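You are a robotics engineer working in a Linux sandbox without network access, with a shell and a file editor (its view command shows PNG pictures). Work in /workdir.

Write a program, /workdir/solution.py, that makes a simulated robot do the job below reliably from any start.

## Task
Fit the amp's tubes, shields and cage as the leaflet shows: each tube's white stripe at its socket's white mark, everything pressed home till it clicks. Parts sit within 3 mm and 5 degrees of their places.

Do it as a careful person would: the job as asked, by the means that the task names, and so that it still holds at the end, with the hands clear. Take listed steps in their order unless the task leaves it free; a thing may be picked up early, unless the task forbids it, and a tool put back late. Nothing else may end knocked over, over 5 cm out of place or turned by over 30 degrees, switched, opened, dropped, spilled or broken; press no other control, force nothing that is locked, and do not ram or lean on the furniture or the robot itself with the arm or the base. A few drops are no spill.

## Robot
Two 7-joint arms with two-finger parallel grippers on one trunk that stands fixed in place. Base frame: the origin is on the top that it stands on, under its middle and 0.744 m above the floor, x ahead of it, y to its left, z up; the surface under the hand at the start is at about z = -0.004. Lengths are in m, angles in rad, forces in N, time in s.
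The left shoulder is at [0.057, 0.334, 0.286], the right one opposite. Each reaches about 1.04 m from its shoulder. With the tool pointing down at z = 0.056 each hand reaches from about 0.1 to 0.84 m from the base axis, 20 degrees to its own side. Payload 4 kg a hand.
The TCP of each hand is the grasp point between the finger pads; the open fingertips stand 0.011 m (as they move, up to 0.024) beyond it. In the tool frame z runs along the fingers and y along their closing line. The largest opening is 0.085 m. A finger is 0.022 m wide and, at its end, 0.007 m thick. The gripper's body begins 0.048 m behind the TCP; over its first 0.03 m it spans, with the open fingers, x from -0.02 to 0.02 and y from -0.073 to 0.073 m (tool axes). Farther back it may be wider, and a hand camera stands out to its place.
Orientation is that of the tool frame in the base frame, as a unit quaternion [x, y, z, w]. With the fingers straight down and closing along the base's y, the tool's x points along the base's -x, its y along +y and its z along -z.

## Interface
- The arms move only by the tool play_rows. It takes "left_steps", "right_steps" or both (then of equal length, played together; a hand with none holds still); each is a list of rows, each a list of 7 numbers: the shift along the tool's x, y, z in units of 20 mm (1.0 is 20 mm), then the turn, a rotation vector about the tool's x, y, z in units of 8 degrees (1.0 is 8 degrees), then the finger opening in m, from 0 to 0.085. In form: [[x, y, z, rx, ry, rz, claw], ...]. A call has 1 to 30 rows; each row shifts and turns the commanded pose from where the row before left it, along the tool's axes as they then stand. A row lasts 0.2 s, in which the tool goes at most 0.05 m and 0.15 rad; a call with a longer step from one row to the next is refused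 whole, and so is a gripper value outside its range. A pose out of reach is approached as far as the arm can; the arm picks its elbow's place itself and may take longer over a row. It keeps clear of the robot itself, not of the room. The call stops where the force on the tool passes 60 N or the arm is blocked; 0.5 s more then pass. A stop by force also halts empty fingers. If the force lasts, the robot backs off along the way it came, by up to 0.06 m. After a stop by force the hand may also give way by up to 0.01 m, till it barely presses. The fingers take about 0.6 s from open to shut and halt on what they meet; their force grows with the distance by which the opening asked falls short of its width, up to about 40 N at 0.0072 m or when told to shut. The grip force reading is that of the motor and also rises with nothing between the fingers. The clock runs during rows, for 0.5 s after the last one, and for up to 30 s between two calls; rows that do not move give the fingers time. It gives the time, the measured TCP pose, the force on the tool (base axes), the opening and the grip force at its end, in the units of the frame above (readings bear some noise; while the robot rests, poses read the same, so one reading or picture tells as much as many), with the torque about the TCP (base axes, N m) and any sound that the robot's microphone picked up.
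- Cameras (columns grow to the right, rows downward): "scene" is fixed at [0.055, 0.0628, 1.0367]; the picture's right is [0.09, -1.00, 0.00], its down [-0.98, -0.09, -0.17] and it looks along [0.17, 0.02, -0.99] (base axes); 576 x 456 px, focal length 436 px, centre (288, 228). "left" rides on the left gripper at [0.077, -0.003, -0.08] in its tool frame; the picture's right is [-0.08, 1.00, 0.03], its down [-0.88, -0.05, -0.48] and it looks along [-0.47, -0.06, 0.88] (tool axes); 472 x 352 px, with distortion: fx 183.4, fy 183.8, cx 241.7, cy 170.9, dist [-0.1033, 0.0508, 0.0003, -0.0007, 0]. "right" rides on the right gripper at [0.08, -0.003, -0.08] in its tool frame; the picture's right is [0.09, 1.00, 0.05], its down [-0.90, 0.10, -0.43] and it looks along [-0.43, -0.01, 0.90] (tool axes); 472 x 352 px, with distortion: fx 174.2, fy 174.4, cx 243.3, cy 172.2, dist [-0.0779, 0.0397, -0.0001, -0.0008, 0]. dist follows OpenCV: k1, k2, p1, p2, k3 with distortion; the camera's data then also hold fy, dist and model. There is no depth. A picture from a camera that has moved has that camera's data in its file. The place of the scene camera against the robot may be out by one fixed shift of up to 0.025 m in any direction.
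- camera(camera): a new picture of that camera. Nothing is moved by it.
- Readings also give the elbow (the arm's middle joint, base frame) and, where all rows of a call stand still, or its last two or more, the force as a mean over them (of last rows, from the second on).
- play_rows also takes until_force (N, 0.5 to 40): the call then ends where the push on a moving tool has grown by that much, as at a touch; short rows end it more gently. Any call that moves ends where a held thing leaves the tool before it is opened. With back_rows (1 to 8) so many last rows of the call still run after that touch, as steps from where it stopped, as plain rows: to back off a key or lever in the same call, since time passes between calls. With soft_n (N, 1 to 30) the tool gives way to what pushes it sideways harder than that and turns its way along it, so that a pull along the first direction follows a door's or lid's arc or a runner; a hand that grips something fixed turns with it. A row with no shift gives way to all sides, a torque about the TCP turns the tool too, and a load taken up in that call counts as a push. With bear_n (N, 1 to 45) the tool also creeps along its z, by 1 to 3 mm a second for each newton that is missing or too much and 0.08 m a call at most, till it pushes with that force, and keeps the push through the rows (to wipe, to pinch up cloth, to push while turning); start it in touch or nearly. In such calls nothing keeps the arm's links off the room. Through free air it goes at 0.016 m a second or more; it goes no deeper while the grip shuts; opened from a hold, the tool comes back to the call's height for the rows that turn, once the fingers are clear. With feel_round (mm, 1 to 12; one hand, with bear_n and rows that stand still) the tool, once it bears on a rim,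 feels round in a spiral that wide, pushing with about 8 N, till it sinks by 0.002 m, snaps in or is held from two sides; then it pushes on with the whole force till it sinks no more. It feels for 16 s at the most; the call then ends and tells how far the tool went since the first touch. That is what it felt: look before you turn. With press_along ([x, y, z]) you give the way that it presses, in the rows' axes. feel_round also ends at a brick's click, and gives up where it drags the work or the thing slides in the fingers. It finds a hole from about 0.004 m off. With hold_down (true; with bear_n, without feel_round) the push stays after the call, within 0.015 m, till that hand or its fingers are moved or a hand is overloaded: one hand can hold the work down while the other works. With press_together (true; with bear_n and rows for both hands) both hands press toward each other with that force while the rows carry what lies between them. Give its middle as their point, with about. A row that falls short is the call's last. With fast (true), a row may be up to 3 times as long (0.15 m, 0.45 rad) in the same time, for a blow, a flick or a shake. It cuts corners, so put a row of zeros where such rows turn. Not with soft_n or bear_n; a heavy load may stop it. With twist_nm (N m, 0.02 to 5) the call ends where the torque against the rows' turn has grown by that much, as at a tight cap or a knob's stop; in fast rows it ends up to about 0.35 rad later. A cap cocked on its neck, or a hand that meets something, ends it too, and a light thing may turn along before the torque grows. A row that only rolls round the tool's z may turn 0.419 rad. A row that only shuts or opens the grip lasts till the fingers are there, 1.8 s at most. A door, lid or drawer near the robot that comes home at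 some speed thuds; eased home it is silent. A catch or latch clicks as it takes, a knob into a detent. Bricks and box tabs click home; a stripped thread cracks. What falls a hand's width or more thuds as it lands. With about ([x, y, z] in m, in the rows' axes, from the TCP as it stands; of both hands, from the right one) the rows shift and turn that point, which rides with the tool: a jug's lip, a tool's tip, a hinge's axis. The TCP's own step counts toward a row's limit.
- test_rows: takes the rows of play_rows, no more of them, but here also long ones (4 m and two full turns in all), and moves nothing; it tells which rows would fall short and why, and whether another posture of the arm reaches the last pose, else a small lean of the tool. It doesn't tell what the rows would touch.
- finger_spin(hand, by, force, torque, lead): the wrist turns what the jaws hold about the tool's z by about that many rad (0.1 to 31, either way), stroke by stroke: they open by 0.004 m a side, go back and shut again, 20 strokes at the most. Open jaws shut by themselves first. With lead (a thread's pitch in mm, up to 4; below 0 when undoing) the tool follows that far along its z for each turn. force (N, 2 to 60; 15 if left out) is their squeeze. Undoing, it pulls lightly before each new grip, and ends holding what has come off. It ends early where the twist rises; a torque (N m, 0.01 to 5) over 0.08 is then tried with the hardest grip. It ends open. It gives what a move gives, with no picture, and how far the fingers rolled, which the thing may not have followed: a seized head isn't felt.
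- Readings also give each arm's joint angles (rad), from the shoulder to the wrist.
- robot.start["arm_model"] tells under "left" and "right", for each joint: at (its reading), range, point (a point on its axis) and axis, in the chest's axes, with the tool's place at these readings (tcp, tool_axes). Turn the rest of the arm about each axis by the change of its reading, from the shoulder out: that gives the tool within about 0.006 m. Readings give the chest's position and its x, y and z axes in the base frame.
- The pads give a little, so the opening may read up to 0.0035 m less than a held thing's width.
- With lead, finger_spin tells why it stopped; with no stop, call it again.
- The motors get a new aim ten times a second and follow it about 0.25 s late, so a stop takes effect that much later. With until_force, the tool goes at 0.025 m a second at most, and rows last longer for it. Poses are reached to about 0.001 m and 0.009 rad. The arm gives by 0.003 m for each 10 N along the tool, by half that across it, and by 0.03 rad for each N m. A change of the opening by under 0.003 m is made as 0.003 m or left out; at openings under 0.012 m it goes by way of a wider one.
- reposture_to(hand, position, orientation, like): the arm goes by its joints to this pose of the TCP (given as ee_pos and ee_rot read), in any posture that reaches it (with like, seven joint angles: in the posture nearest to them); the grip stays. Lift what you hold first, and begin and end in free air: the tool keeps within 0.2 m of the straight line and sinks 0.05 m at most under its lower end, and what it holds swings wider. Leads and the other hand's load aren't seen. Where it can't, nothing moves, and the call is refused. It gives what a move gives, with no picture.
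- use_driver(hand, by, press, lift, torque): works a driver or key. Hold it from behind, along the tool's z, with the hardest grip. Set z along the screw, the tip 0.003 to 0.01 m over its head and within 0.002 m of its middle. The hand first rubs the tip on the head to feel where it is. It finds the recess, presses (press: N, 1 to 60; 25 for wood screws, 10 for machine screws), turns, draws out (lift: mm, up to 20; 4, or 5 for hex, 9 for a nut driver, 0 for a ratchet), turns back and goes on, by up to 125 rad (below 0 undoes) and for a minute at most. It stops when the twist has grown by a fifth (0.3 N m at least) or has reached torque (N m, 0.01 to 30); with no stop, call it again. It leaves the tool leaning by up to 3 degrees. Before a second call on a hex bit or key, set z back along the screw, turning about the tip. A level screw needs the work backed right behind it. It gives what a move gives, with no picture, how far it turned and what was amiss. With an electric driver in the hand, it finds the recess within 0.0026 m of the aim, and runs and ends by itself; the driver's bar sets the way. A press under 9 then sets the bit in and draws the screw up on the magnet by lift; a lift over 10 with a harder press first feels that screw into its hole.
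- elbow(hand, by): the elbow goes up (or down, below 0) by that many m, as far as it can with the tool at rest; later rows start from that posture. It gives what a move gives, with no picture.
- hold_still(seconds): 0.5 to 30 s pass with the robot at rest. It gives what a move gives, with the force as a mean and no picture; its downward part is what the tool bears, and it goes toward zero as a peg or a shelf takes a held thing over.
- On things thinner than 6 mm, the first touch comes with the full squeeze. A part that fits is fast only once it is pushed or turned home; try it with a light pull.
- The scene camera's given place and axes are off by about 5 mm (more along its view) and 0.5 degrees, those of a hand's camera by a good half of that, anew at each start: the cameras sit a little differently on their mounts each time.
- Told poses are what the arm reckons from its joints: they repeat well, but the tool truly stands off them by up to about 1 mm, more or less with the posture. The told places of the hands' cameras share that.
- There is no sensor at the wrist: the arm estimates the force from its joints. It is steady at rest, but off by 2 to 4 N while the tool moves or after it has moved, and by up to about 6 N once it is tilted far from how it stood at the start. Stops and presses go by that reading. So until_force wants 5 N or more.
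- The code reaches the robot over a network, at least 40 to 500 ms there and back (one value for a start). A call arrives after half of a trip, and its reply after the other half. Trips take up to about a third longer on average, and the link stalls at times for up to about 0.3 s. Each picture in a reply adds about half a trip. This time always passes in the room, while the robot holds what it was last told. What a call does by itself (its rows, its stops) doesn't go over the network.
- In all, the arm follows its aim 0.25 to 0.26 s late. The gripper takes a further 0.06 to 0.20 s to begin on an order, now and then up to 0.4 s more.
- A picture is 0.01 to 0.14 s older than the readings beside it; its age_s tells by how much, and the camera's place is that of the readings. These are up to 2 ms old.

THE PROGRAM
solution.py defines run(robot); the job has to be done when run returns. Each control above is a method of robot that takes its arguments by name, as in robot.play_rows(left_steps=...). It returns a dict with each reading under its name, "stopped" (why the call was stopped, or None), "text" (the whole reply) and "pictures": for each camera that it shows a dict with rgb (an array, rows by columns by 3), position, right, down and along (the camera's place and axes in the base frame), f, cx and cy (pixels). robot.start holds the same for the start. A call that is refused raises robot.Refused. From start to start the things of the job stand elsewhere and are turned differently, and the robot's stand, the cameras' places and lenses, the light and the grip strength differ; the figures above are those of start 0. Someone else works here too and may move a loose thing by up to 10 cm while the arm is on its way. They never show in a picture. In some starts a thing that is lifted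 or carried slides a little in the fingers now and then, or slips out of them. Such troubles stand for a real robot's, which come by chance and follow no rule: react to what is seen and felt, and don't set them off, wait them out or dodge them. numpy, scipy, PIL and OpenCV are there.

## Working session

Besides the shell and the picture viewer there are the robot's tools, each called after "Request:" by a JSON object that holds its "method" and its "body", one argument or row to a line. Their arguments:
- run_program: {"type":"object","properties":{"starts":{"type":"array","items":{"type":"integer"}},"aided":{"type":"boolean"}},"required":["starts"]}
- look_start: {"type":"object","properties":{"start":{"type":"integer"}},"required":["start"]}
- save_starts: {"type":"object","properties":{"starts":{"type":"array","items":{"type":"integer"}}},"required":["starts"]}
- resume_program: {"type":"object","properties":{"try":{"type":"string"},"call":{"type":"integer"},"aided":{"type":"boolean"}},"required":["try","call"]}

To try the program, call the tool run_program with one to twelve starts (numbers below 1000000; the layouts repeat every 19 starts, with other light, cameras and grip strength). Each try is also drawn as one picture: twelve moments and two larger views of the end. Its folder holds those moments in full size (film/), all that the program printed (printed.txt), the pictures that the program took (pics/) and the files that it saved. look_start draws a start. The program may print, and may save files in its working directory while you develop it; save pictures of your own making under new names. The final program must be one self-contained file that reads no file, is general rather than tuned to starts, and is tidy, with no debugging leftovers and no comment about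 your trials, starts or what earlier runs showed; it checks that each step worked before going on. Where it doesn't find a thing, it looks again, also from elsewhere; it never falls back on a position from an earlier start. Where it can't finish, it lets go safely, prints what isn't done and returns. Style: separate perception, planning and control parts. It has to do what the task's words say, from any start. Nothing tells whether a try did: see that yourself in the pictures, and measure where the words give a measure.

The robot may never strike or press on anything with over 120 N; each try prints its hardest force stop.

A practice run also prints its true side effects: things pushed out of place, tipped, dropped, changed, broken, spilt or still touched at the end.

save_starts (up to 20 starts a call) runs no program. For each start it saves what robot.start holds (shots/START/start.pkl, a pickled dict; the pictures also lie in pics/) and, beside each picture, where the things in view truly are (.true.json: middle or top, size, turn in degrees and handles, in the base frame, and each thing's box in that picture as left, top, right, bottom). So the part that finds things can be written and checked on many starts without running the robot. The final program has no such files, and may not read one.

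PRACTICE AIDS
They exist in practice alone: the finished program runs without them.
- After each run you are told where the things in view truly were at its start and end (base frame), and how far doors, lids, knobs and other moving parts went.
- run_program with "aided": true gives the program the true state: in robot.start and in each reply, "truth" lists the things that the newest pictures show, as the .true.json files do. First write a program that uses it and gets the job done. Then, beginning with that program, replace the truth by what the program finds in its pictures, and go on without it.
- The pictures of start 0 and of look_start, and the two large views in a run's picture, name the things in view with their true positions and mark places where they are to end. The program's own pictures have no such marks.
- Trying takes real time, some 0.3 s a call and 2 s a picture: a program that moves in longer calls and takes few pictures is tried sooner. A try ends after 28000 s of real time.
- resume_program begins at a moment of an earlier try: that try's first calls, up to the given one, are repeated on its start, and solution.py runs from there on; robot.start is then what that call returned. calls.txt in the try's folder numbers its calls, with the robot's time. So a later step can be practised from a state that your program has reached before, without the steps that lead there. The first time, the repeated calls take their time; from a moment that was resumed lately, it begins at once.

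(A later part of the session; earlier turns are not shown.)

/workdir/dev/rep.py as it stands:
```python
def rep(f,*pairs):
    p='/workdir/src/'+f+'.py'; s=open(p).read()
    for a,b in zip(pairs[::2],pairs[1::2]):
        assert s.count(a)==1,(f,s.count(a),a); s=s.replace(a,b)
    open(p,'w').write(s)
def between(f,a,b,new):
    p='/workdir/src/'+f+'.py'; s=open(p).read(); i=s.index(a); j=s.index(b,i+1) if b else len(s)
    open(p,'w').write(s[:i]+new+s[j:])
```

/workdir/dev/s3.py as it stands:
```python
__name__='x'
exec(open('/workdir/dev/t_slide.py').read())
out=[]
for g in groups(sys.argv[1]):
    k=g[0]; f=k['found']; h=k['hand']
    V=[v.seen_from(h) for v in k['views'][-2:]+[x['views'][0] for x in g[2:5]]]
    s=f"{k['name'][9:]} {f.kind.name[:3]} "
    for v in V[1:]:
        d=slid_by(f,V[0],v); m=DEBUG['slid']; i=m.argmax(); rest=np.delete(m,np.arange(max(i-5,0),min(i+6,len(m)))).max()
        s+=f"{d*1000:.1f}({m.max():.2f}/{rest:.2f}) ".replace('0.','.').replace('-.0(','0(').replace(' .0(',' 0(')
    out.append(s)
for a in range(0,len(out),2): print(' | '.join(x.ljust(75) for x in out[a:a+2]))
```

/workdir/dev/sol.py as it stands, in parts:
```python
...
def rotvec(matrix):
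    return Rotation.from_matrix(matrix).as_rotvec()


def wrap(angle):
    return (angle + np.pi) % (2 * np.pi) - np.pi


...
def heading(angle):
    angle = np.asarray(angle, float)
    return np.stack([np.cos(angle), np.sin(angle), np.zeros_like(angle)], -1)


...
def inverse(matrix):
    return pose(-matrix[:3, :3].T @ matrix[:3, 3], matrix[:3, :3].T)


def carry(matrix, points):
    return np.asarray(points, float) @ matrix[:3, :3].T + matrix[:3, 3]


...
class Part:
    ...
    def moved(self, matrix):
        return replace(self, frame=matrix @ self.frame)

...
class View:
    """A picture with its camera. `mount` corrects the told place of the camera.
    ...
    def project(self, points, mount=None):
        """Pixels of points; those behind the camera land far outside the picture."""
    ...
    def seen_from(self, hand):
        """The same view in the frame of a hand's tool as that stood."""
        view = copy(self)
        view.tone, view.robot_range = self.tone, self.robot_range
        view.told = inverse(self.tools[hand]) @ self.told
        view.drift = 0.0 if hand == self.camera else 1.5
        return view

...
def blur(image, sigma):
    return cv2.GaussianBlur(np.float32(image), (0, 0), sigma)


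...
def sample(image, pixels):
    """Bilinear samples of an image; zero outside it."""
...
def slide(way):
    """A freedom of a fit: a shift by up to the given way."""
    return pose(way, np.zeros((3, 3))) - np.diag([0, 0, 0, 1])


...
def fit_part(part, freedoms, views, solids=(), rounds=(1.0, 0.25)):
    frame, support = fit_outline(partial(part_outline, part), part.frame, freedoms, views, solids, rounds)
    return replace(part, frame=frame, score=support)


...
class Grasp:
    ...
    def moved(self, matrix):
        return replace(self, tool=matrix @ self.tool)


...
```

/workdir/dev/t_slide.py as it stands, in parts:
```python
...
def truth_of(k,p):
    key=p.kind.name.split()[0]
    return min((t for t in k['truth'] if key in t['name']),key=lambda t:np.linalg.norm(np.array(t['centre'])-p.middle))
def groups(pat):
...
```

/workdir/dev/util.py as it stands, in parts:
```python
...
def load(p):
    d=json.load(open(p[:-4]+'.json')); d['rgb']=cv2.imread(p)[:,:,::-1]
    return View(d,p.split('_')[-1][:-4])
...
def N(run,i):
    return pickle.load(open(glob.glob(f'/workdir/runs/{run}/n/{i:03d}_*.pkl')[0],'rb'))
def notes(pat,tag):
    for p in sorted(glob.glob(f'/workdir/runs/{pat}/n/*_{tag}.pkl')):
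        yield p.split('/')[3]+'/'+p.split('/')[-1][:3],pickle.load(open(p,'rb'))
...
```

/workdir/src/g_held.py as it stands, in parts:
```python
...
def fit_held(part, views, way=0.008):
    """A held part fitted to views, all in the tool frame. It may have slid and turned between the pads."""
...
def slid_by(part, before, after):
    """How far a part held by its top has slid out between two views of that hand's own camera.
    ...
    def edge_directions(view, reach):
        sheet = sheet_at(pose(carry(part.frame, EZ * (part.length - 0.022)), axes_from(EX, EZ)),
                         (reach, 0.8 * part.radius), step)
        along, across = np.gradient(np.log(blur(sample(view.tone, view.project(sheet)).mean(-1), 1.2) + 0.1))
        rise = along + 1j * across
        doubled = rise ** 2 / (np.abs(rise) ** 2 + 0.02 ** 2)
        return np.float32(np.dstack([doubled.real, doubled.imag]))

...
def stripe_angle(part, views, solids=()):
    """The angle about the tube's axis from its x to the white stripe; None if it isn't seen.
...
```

View /workdir/v/insp.png

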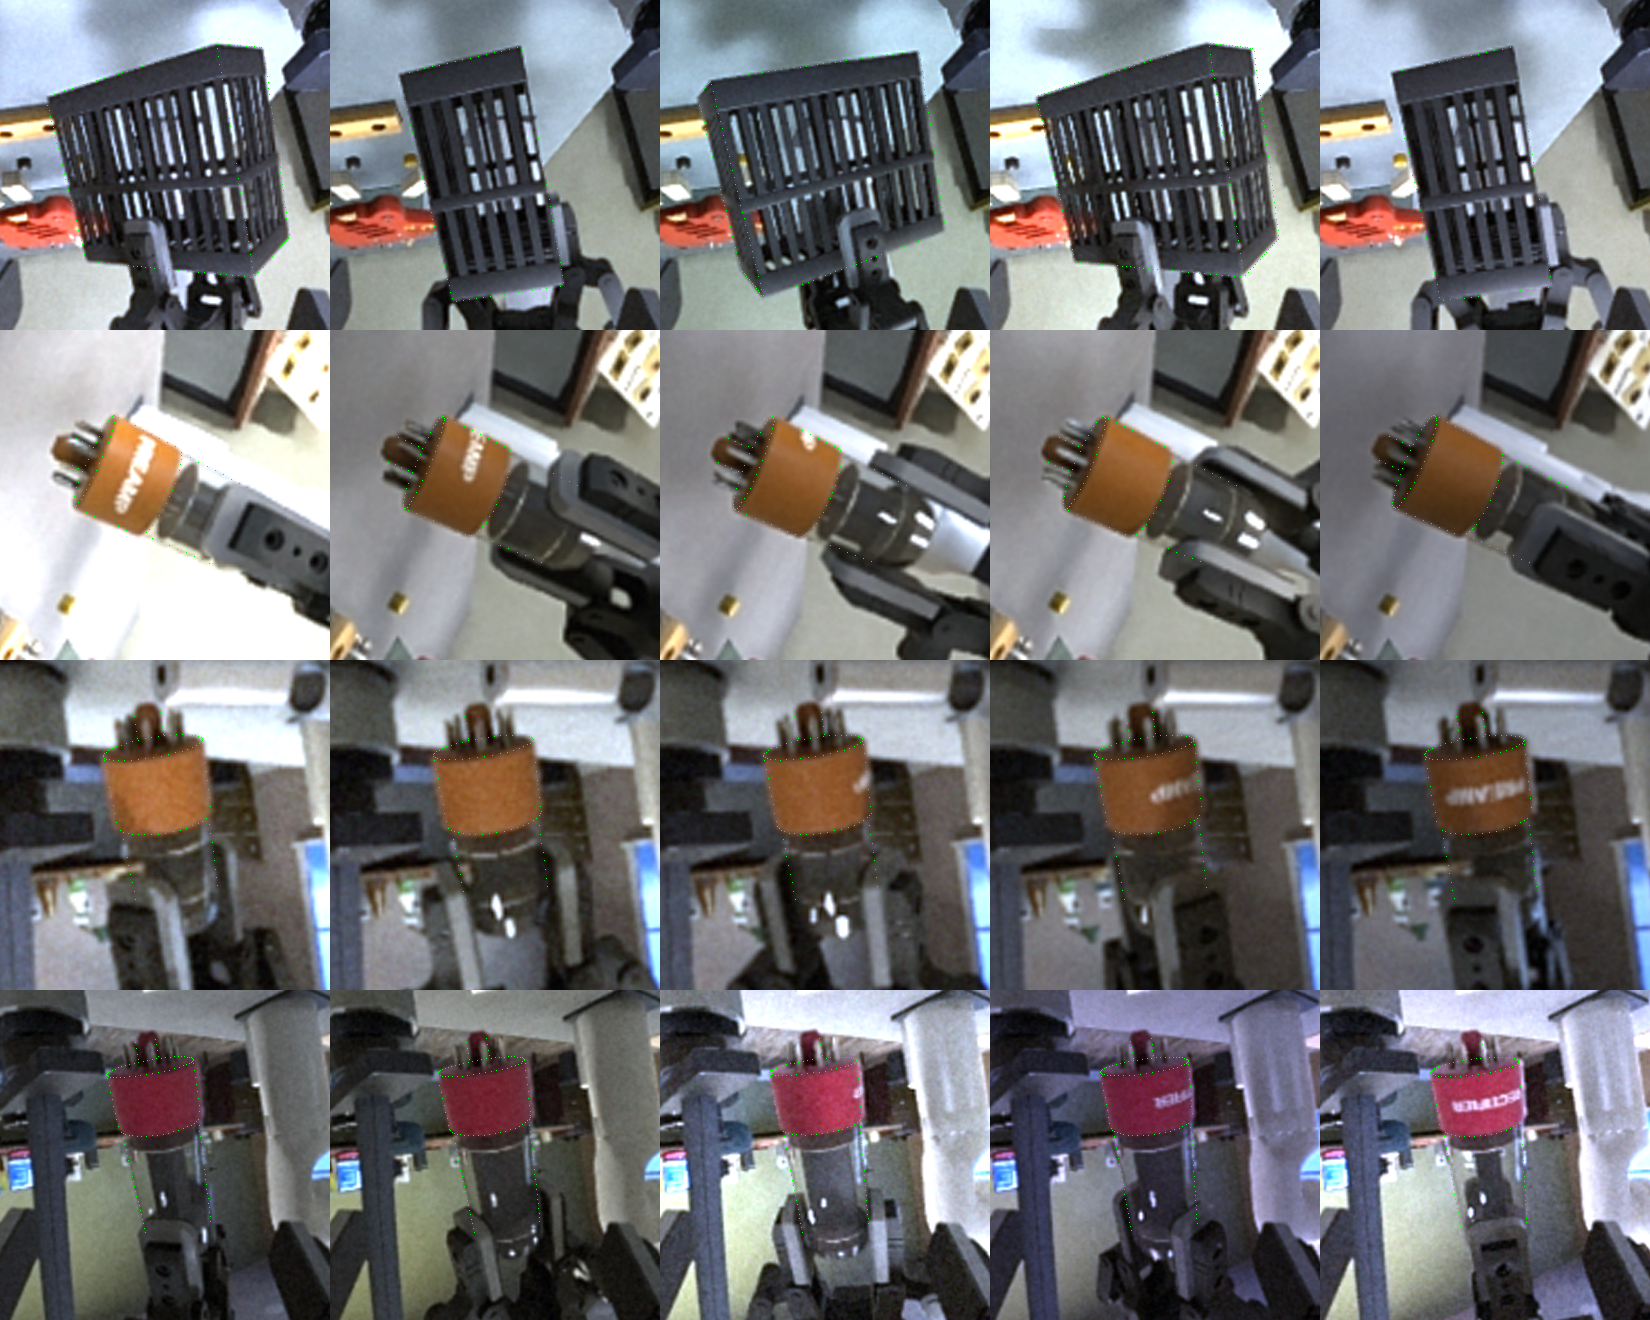

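```bash
cd /workdir && cat > dev/s4.py <<'EOF'
__name__='x'
exec(open('/workdir/dev/t_slide.py').read())
for g in list(groups('020_start5'))[:6]:
    k=g[0]; f=k['found']; h=k['hand']
    V=[v.seen_from(h) for v in k['views'][-2:]+[x['views'][0] for x in g[2:5]]]
    s=k['name']
    for v in V[1:]:
        d=v.project(f.middle)-V[0].project(f.middle)
        c=V[0].project(np.array([0,0,-.005])).astype(int)
        def e(u):
            a=np.log(blur(u.rgb.mean(-1),.8)+8)[c[1]-40:c[1]+40,c[0]-90:c[0]+90]; gy,gx=np.gradient(a); m=np.hypot(gx,gy); m[:,60:120]=0; return np.float32(m/(m+.03))
        sh,_=cv2.phaseCorrelate(e(V[0]),e(v))
        s+=f' told{np.round(d,1)} img{np.round(sh,1)} slid {slid_by(f,V[0],v)*1000:.1f}|'
    print(s)
EOF
python3 dev/s4.py
```

```text
020_start5/016 told[-0.6 -0.1] img[-0.2  0. ] slid -0.4| told[0.5 0.7] img[-0.  -0.2] slid 1.2| told[-0.2  0.2] img[-0.1 -0.3] slid 0.4|
020_start5/040 told[ 0.7 -0.2] img[-0.1  0.2] slid -0.4| told[-0.1  0.7] img[-0.2 -0. ] slid 0.8| told[0.3 0.4] img[-0.1  0.3] slid 0.4|
020_start5/058 told[0.2 0.5] img[-0.4 -0.1] slid 0.8|
020_start5/062 told[-0.2  0. ] img[ 0.1 -0. ] slid 0.0| told[-0.3  0.3] img[0.  0.1] slid 0.4|
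020_start5/067 told[0.2 0.2] img[-0.   0.1] slid 0.4| told[ 0.2 -0.8] img[ 0.1 -0. ] slid -1.2|
020_start5/072 told[-0.1 -1. ] img[ 0.1 -0. ] slid -1.2|
```

```bash
cd /workdir && cat > dev/s4.py <<'EOF'
exec(open('/workdir/dev/util.py').read())
for tag in ('survey','hold'):
  for h in HANDS:
    M=np.array([inverse(v.tools[h])@v.told for _,k in notes('020_start5',tag) for v in k['views'] if v.camera==h])
    r=rotvec(M[0,:3,:3].T@M[:,:3,:3]); print(tag,h,len(M),M[:,:3,3].std(0)*1000,r.std(0)*1000, np.abs(r-r.mean(0)).max(0)*1000)
k=N('020_start5',58)
for v in k['views'][:-2]:
    t=v.tools['left']@v.told; print(t[:3,3],rotvec(t[:3,:3]),v.tools['right'][:3,3],rotvec(v.tools['right'][:3,:3]),'|',v.tools['left'][:3,3],v.tools['left'][:3,2])
EOF
python3 dev/s4.py; cat runs/020_start5/pics/$(ls runs/020_start5/pics | grep json | sed -n 40p)
```

```text
survey left 27 [0.2135 0.1798 0.2263] [1.1376 1.3305 0.9319] [3.0751 2.5216 1.9249]
survey right 23 [0.2519 0.2243 0.2362] [1.5134 1.1275 0.6635] [3.6701 3.0614 1.3736]
hold left 73 [0.2067 0.1945 0.1694] [1.0564 0.9149 1.1035] [3.3693 2.4473 2.4289]
hold right 6 [0.1535 0.1753 0.2019] [0.7577 0.7788 1.2632] [1.0844 1.4204 2.5017]
[ 0.3063 -0.1032  0.1197] [ 2.0067 -0.9888 -2.1992] [ 0.1945 -0.0766  0.1325] [-1.7298 -0.2615  0.733 ] | [ 0.1982 -0.0068  0.1603] [ 0.1498 -0.3977 -0.9052]
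[ 0.3063 -0.1033  0.1196] [ 2.0063 -0.9887 -2.1997] [ 0.1945 -0.0766  0.1325] [-1.727  -0.2614  0.7328] | [ 0.1978 -0.0068  0.1606] [ 0.1479 -0.3977 -0.9055]
[ 0.3063 -0.1032  0.1196] [ 2.0065 -0.9886 -2.1996] [ 0.1945 -0.0766  0.1325] [-1.727  -0.2614  0.7328] | [ 0.1979 -0.0064  0.1609] [ 0.1451 -0.3941 -0.9075]
[ 0.3063 -0.1033  0.1196] [ 2.0064 -0.9887 -2.1996] [ 0.1945 -0.0766  0.1325] [-1.727  -0.2614  0.7328] | [ 0.1975 -0.0061  0.1607] [ 0.1468 -0.3981 -0.9055]
[ 0.3063 -0.1033  0.1196] [ 2.0064 -0.9888 -2.1995] [ 0.1944 -0.0766  0.1325] [-1.7298 -0.2615  0.733 ] | [ 0.1979 -0.0061  0.1609] [ 0.1441 -0.4006 -0.9048]
[ 0.3063 -0.1032  0.1196] [ 2.0062 -0.9886 -2.1996] [ 0.1945 -0.0766  0.1325] [-1.727  -0.2614  0.7328] | [ 0.1973 -0.0065  0.1602] [ 0.1462 -0.3943 -0.9073]
[ 0.3063 -0.1032  0.1196] [ 2.0062 -0.9886 -2.1996] [ 0.1945 -0.0766  0.1325] [-1.727  -0.2614  0.7328] | [ 0.1978 -0.0067  0.1601] [ 0.1448 -0.3965 -0.9066]
[ 0.3063 -0.1033  0.1196] [ 2.0063 -0.9887 -2.1997] [ 0.1945 -0.0766  0.1325] [-1.727  -0.2614  0.7328] | [ 0.1977 -0.0061  0.16  ] [ 0.1448 -0.3996 -0.9052]
[ 0.3063 -0.1032  0.1196] [ 2.0063 -0.9886 -2.1997] [ 0.1944 -0.0766  0.1325] [-1.727  -0.2614  0.7328] | [ 0.198  -0.0065  0.1604] [ 0.1439 -0.3945 -0.9075]
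{"position": [0.2093, 0.0975, 0.2693], "right": [0.9421, -0.23, 0.2441], "down": [-0.3353, -0.6601, 0.6723], "along": [0.0065, -0.7152, -0.6989], "f": 195.6, "cx": 241.1, "cy": 173.6, "fy": 195.7, "dist": [-0.0968, 0.0157, -0.001, -0.0015, 0], "model": "radial", "age_s": 0.027}
```

```bash
cd /workdir && python3 - <<'EOF'
exec(open('/workdir/dev/rep.py').read())
rep('g_held','sample(view.tone, view.project(sheet)).mean(-1), 1.2)','sample(view.tone, before.project(sheet)).mean(-1), 1.2)')
EOF
python3 dev/s3.py '020*' | sed -E 's/\([^)]*\)//g; s/ +/ /g' | tr '\n' '|' ; echo
cat > dev/t_stripe.py <<'EOF'
__name__='x'
exec(open('/workdir/dev/t_slide.py').read())
rows=[]
for g in groups(sys.argv[1]):
    k=g[0]; h=k['hand']
    if not k['part'].kind.is_tube or len(g)<3: continue
    own=[v.seen_from(h) for v in (k['views'][-2],g[2]['views'][0])]
    if abs(slid_by(k['found'],*own))>.0009: continue
    V=[copy(v) for v in k['views'][:-2]]; f=fit_held(k['part'],V)
    tool=g[2]['views'][0].tools[h]; t=truth_of(g[2],f.moved(tool))
    d=(tool@f.frame)[:3,:3].T@heading(np.radians(t['yaw']-90)); true=np.arctan2(d[1],d[0])
    rows.append((k['name'],f,V,true))
pickle.dump([(n,f.kind.name,f.scale,f.frame,[{a:b for a,b in v.__dict__.items()} for v in V],t) for n,f,V,t in rows],open('/tmp/stripe.pkl','wb'))
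print(len(rows))
EOF
python3 dev/t_stripe.py '020*'
cat > dev/s5.py <<'EOF'
exec(open('/workdir/dev/util.py').read())
K={k.name:k for k in (PREAMP,POWER,RECTIFIER)}
E=[]
for n,kn,sc,fr,Vd,true in pickle.load(open('/tmp/stripe.pkl','rb')):
    f=Part(K[kn],sc,fr); V=[]
    for d in Vd: v=View.__new__(View); v.__dict__.update(d); V.append(v)
    a=np.degrees(wrap(stripe_angle(f,V)-true)); pa=wrap(np.radians(DEBUG['stripes'][0])-true)*57.3
    for v in V:
        v.drift=.7; fit_part(f,[slide(EZ*1e-5)],[v],(),(1.0,))
    b=np.degrees(wrap(stripe_angle(f,V)-true)); pb=wrap(np.radians(DEBUG['stripes'][0])-true)*57.3
    face=[np.degrees(wrap(true-np.arctan2(*carry(inverse(fr),v.eye)[1::-1]))) for v in V]; face=sorted(face,key=abs)[:2][::-1]
    print(n[9:],kn[:3],'%.1f %.1f'%(a,b),np.round(pa,1),np.round(pb,1),np.round(face)); E.append((a,b))
print(np.mean(E,0),np.std(E,0),np.abs(E).max(0))
EOF
python3 dev/s5.py
```

```text
0/016 pre .0 | 0/020 pre .0 |0/024 pre .0 .0 -.4 | 0/046 pre .0 |0/050 pre .0 .0 .0 | 0/070 pow .0 .0 .0 |0/086 rec .0 .0 .0 | 0/108 shi .0 .0 .0 |0/128 shi .0 -.4 -.4 -.4 | 0/154 shi .0 .0 .0 |0/179 cag .0 .0 .0 .0 | 0/200 cag .0 .0 .0 .0 |0/226 cag .0 .0 .0 .0 | 0/238 cag .0 .0 .0 .0 |0/264 cag .0 .0 .0 .0 | 0/278 cag .0 .0 .0 .0 |12/016 pre .0 .4 .4 | 12/045 pre .0 .8 .4 |12/052 pre .0 | 12/056 pre .0 .4 .0 |12/074 pow .0 .0 | 12/079 pow .0 .0 -.4 |12/086 pow .4 .0 | 12/091 pow .0 |12/095 pow .0 .4 .0 | 12/102 pow .0 -.4 -.8 |12/122 rec .0 .0 | 12/128 rec .0 |12/132 rec .0 | 12/136 rec .4 -.4 |12/142 rec .0 | 12/146 rec .4 |4/017 pre 2.4 | 4/021 pre .0 .0 .0 |4/052 pre 1.2 | 4/056 pre 2.0 2.0 |4/063 pre -.4 .0 .0 | 4/090 pow -.4 .0 .0 |4/106 rec .8 | 4/110 rec -.4 |4/114 rec .0 .4 .0 | 4/121 rec .0 |4/125 rec 3.6 | 4/129 rec .0 |5/016 pre .0 .4 .4 | 5/040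 pre .0 .0 .0 |5/058 pow .0 | 5/062 pow .0 .0 |5/067 pow .0 .0 | 5/072 pow .0 |5/076 pow .0 .0 | 5/081 pow .0 .0 .0 |5/106 rec .0 .0 .0 | 5/131 shi .0 .0 .0 |5/156 shi .0 .0 .4 | 5/184 cag .0 .0 .0 .0 |5/210 cag .0 | 5/214 cag .0 .0 .0 .0 |5/240 cag .0 | 5/244 cag .0 .0 .0 .0 |5/270 cag .0 .0 .0 | 7/016 pre 3.2 |7/020 pre .0 .0 .0 | 7/043 pre .0 |7/047 pre .0 .0 .4 | 7/054 pre -.4 |7/058 pre -.4 -.4 -.4 | 7/074 pow .0 |7/078 pow .8 4.0 | 7/083 pow .0 .0 -.4 |7/103 rec .0 .0 | 7/109 rec .0 |7/113 rec 7.2 | 7/117 rec .0 |7/121 rec .0 3.6 | 7/126 rec .4 |9/022 pre .0 .4 .4 | 9/049 pre .0 .0 .4 .0 |9/070 pre .0 | 9/074 pre .4 -.4 |9/080 pre .0 | 9/084 pre .0 -.8 -.8 |
34
0/024 pre -0.1 0.1 [-2.5  0.8] [-1.9  0.8] [-38.   1.]
0/050 pre -0.4 -0.6 [-0.2 -0.5] [ 0.4 -1. ] [37. -4.]
0/070 pow 1.4 1.5 [1.8 1.1] [1.9 1.1] [ 23. -18.]
0/086 rec -0.1 -0.0 [ 0.2 -0.2] [ 0.1 -0.1] [-39.   2.]
12/016 pre -0.6 -0.5 [-1.6 -0.2] [-1.1 -0.3] [-37.   4.]
12/045 pre 1.5 1.4 [3.5 0.4] [3.  0.5] [ 29. -11.]
12/056 pre 1.7 1.6 [0.8 2.3] [1. 2.] [-27.  14.]
12/074 pow 0.5 0.3 [-1.1  1.6] [-1.1  1.3] [-26.  14.]
12/079 pow 0.7 0.8 [1.3 0.1] [1.1 0.5] [-22.  18.]
12/086 pow 0.6 0.4 [-0.   0.9] [0.3 0.4] [-32.   9.]
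12/095 pow -1.2 -1.0 [-0.1 -2. ] [ 0.  -1.7] [ 27. -12.]
12/102 pow 0.9 0.8 [1.5 0.6] [1.4 0.5] [35. -5.]
12/122 rec 0.8 0.7 [1.  0.7] [0.7 0.7] [ 27. -13.]
12/136 rec -2.8 -2.9 [-2.8 -2.8] [-3.  -2.8] [ 31. -10.]
4/021 pre 1.4 1.6 [4.2 0.5] [5.2 0.3] [38. -2.]
4/063 pre 0.7 0.7 [1.  0.6] [0.6 0.8] [-38.   1.]
4/090 pow -1.0 -1.1 [-0.8 -1.2] [-1.2 -0.9] [ 21. -19.]
4/114 rec 0.6 0.6 [0.9 0.3] [0.8 0.4] [-22.  18.]
5/016 pre 2.2 2.0 [2.5 1.9] [2.8 1.5] [ 24. -16.]
5/040 pre -0.7 -1.1 [ 0.5 -1.4] [-0.3 -1.6] [32. -8.]
5/062 pow -0.3 -0.0 [ 0.1 -0.6] [ 0.2 -0.2] [31. -9.]
5/067 pow 0.5 0.4 [0.1 0.6] [-0.5  0.8] [-34.   6.]
5/076 pow -1.0 -1.2 [-1.  -1.1] [-1.1 -1.3] [ 24. -16.]
5/081 pow -1.8 -1.6 [-2.4 -1.4] [-2.2 -1.1] [-25.  16.]
5/106 rec -2.3 -2.5 [-3.4 -1.4] [-3.7 -1.4] [-21.  20.]
7/020 pre -1.0 -1.3 [-0.1 -1.5] [-0.9 -1.5] [33. -6.]
7/047 pre 0.4 0.4 [0.5 0.4] [0.5 0.3] [-33.   7.]
7/058 pre -1.8 -1.9 [-1.1 -2.4] [-1.4 -2.3] [ 27. -13.]
7/083 pow -0.5 -0.4 [-2.  0.] [-2.2  0.2] [-36.   4.]
7/103 rec 1.5 1.4 [2.4 1.1] [1.6 1.3] [31. -9.]
9/022 pre 3.0 2.8 [3.8 2.2] [3.6 2.1] [-20.  20.]
9/049 pre 0.7 1.0 [ 3.1 -0.4] [2.7 0.2] [34. -6.]
9/074 pre -0.3 -0.3 [ 1.2 -1. ] [ 1.2 -1. ] [34. -6.]
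9/084 pre -1.1 -0.9 [-1.3 -1. ] [-0.9 -1. ] [-35.   4.]
[0.0554 0.0287] [1.2858 1.2787] [2.9733 2.8708]
```

```bash
cd /workdir && wc -l src/*.py
```

```text
   149 src/a_head.py
   121 src/b_kit.py
   150 src/c_view.py
   149 src/cc_edges.py
   102 src/d_amp.py
   157 src/e_parts.py
   250 src/f_bench.py
    59 src/g_held.py
    91 src/m_arm.py
   252 src/n_world.py
   253 src/p_grasp.py
   125 src/q_shove.py
   125 src/r_body.py
   162 src/s_scout.py
   295 src/t_hands.py
    75 src/u_job.py
  2515 total
```

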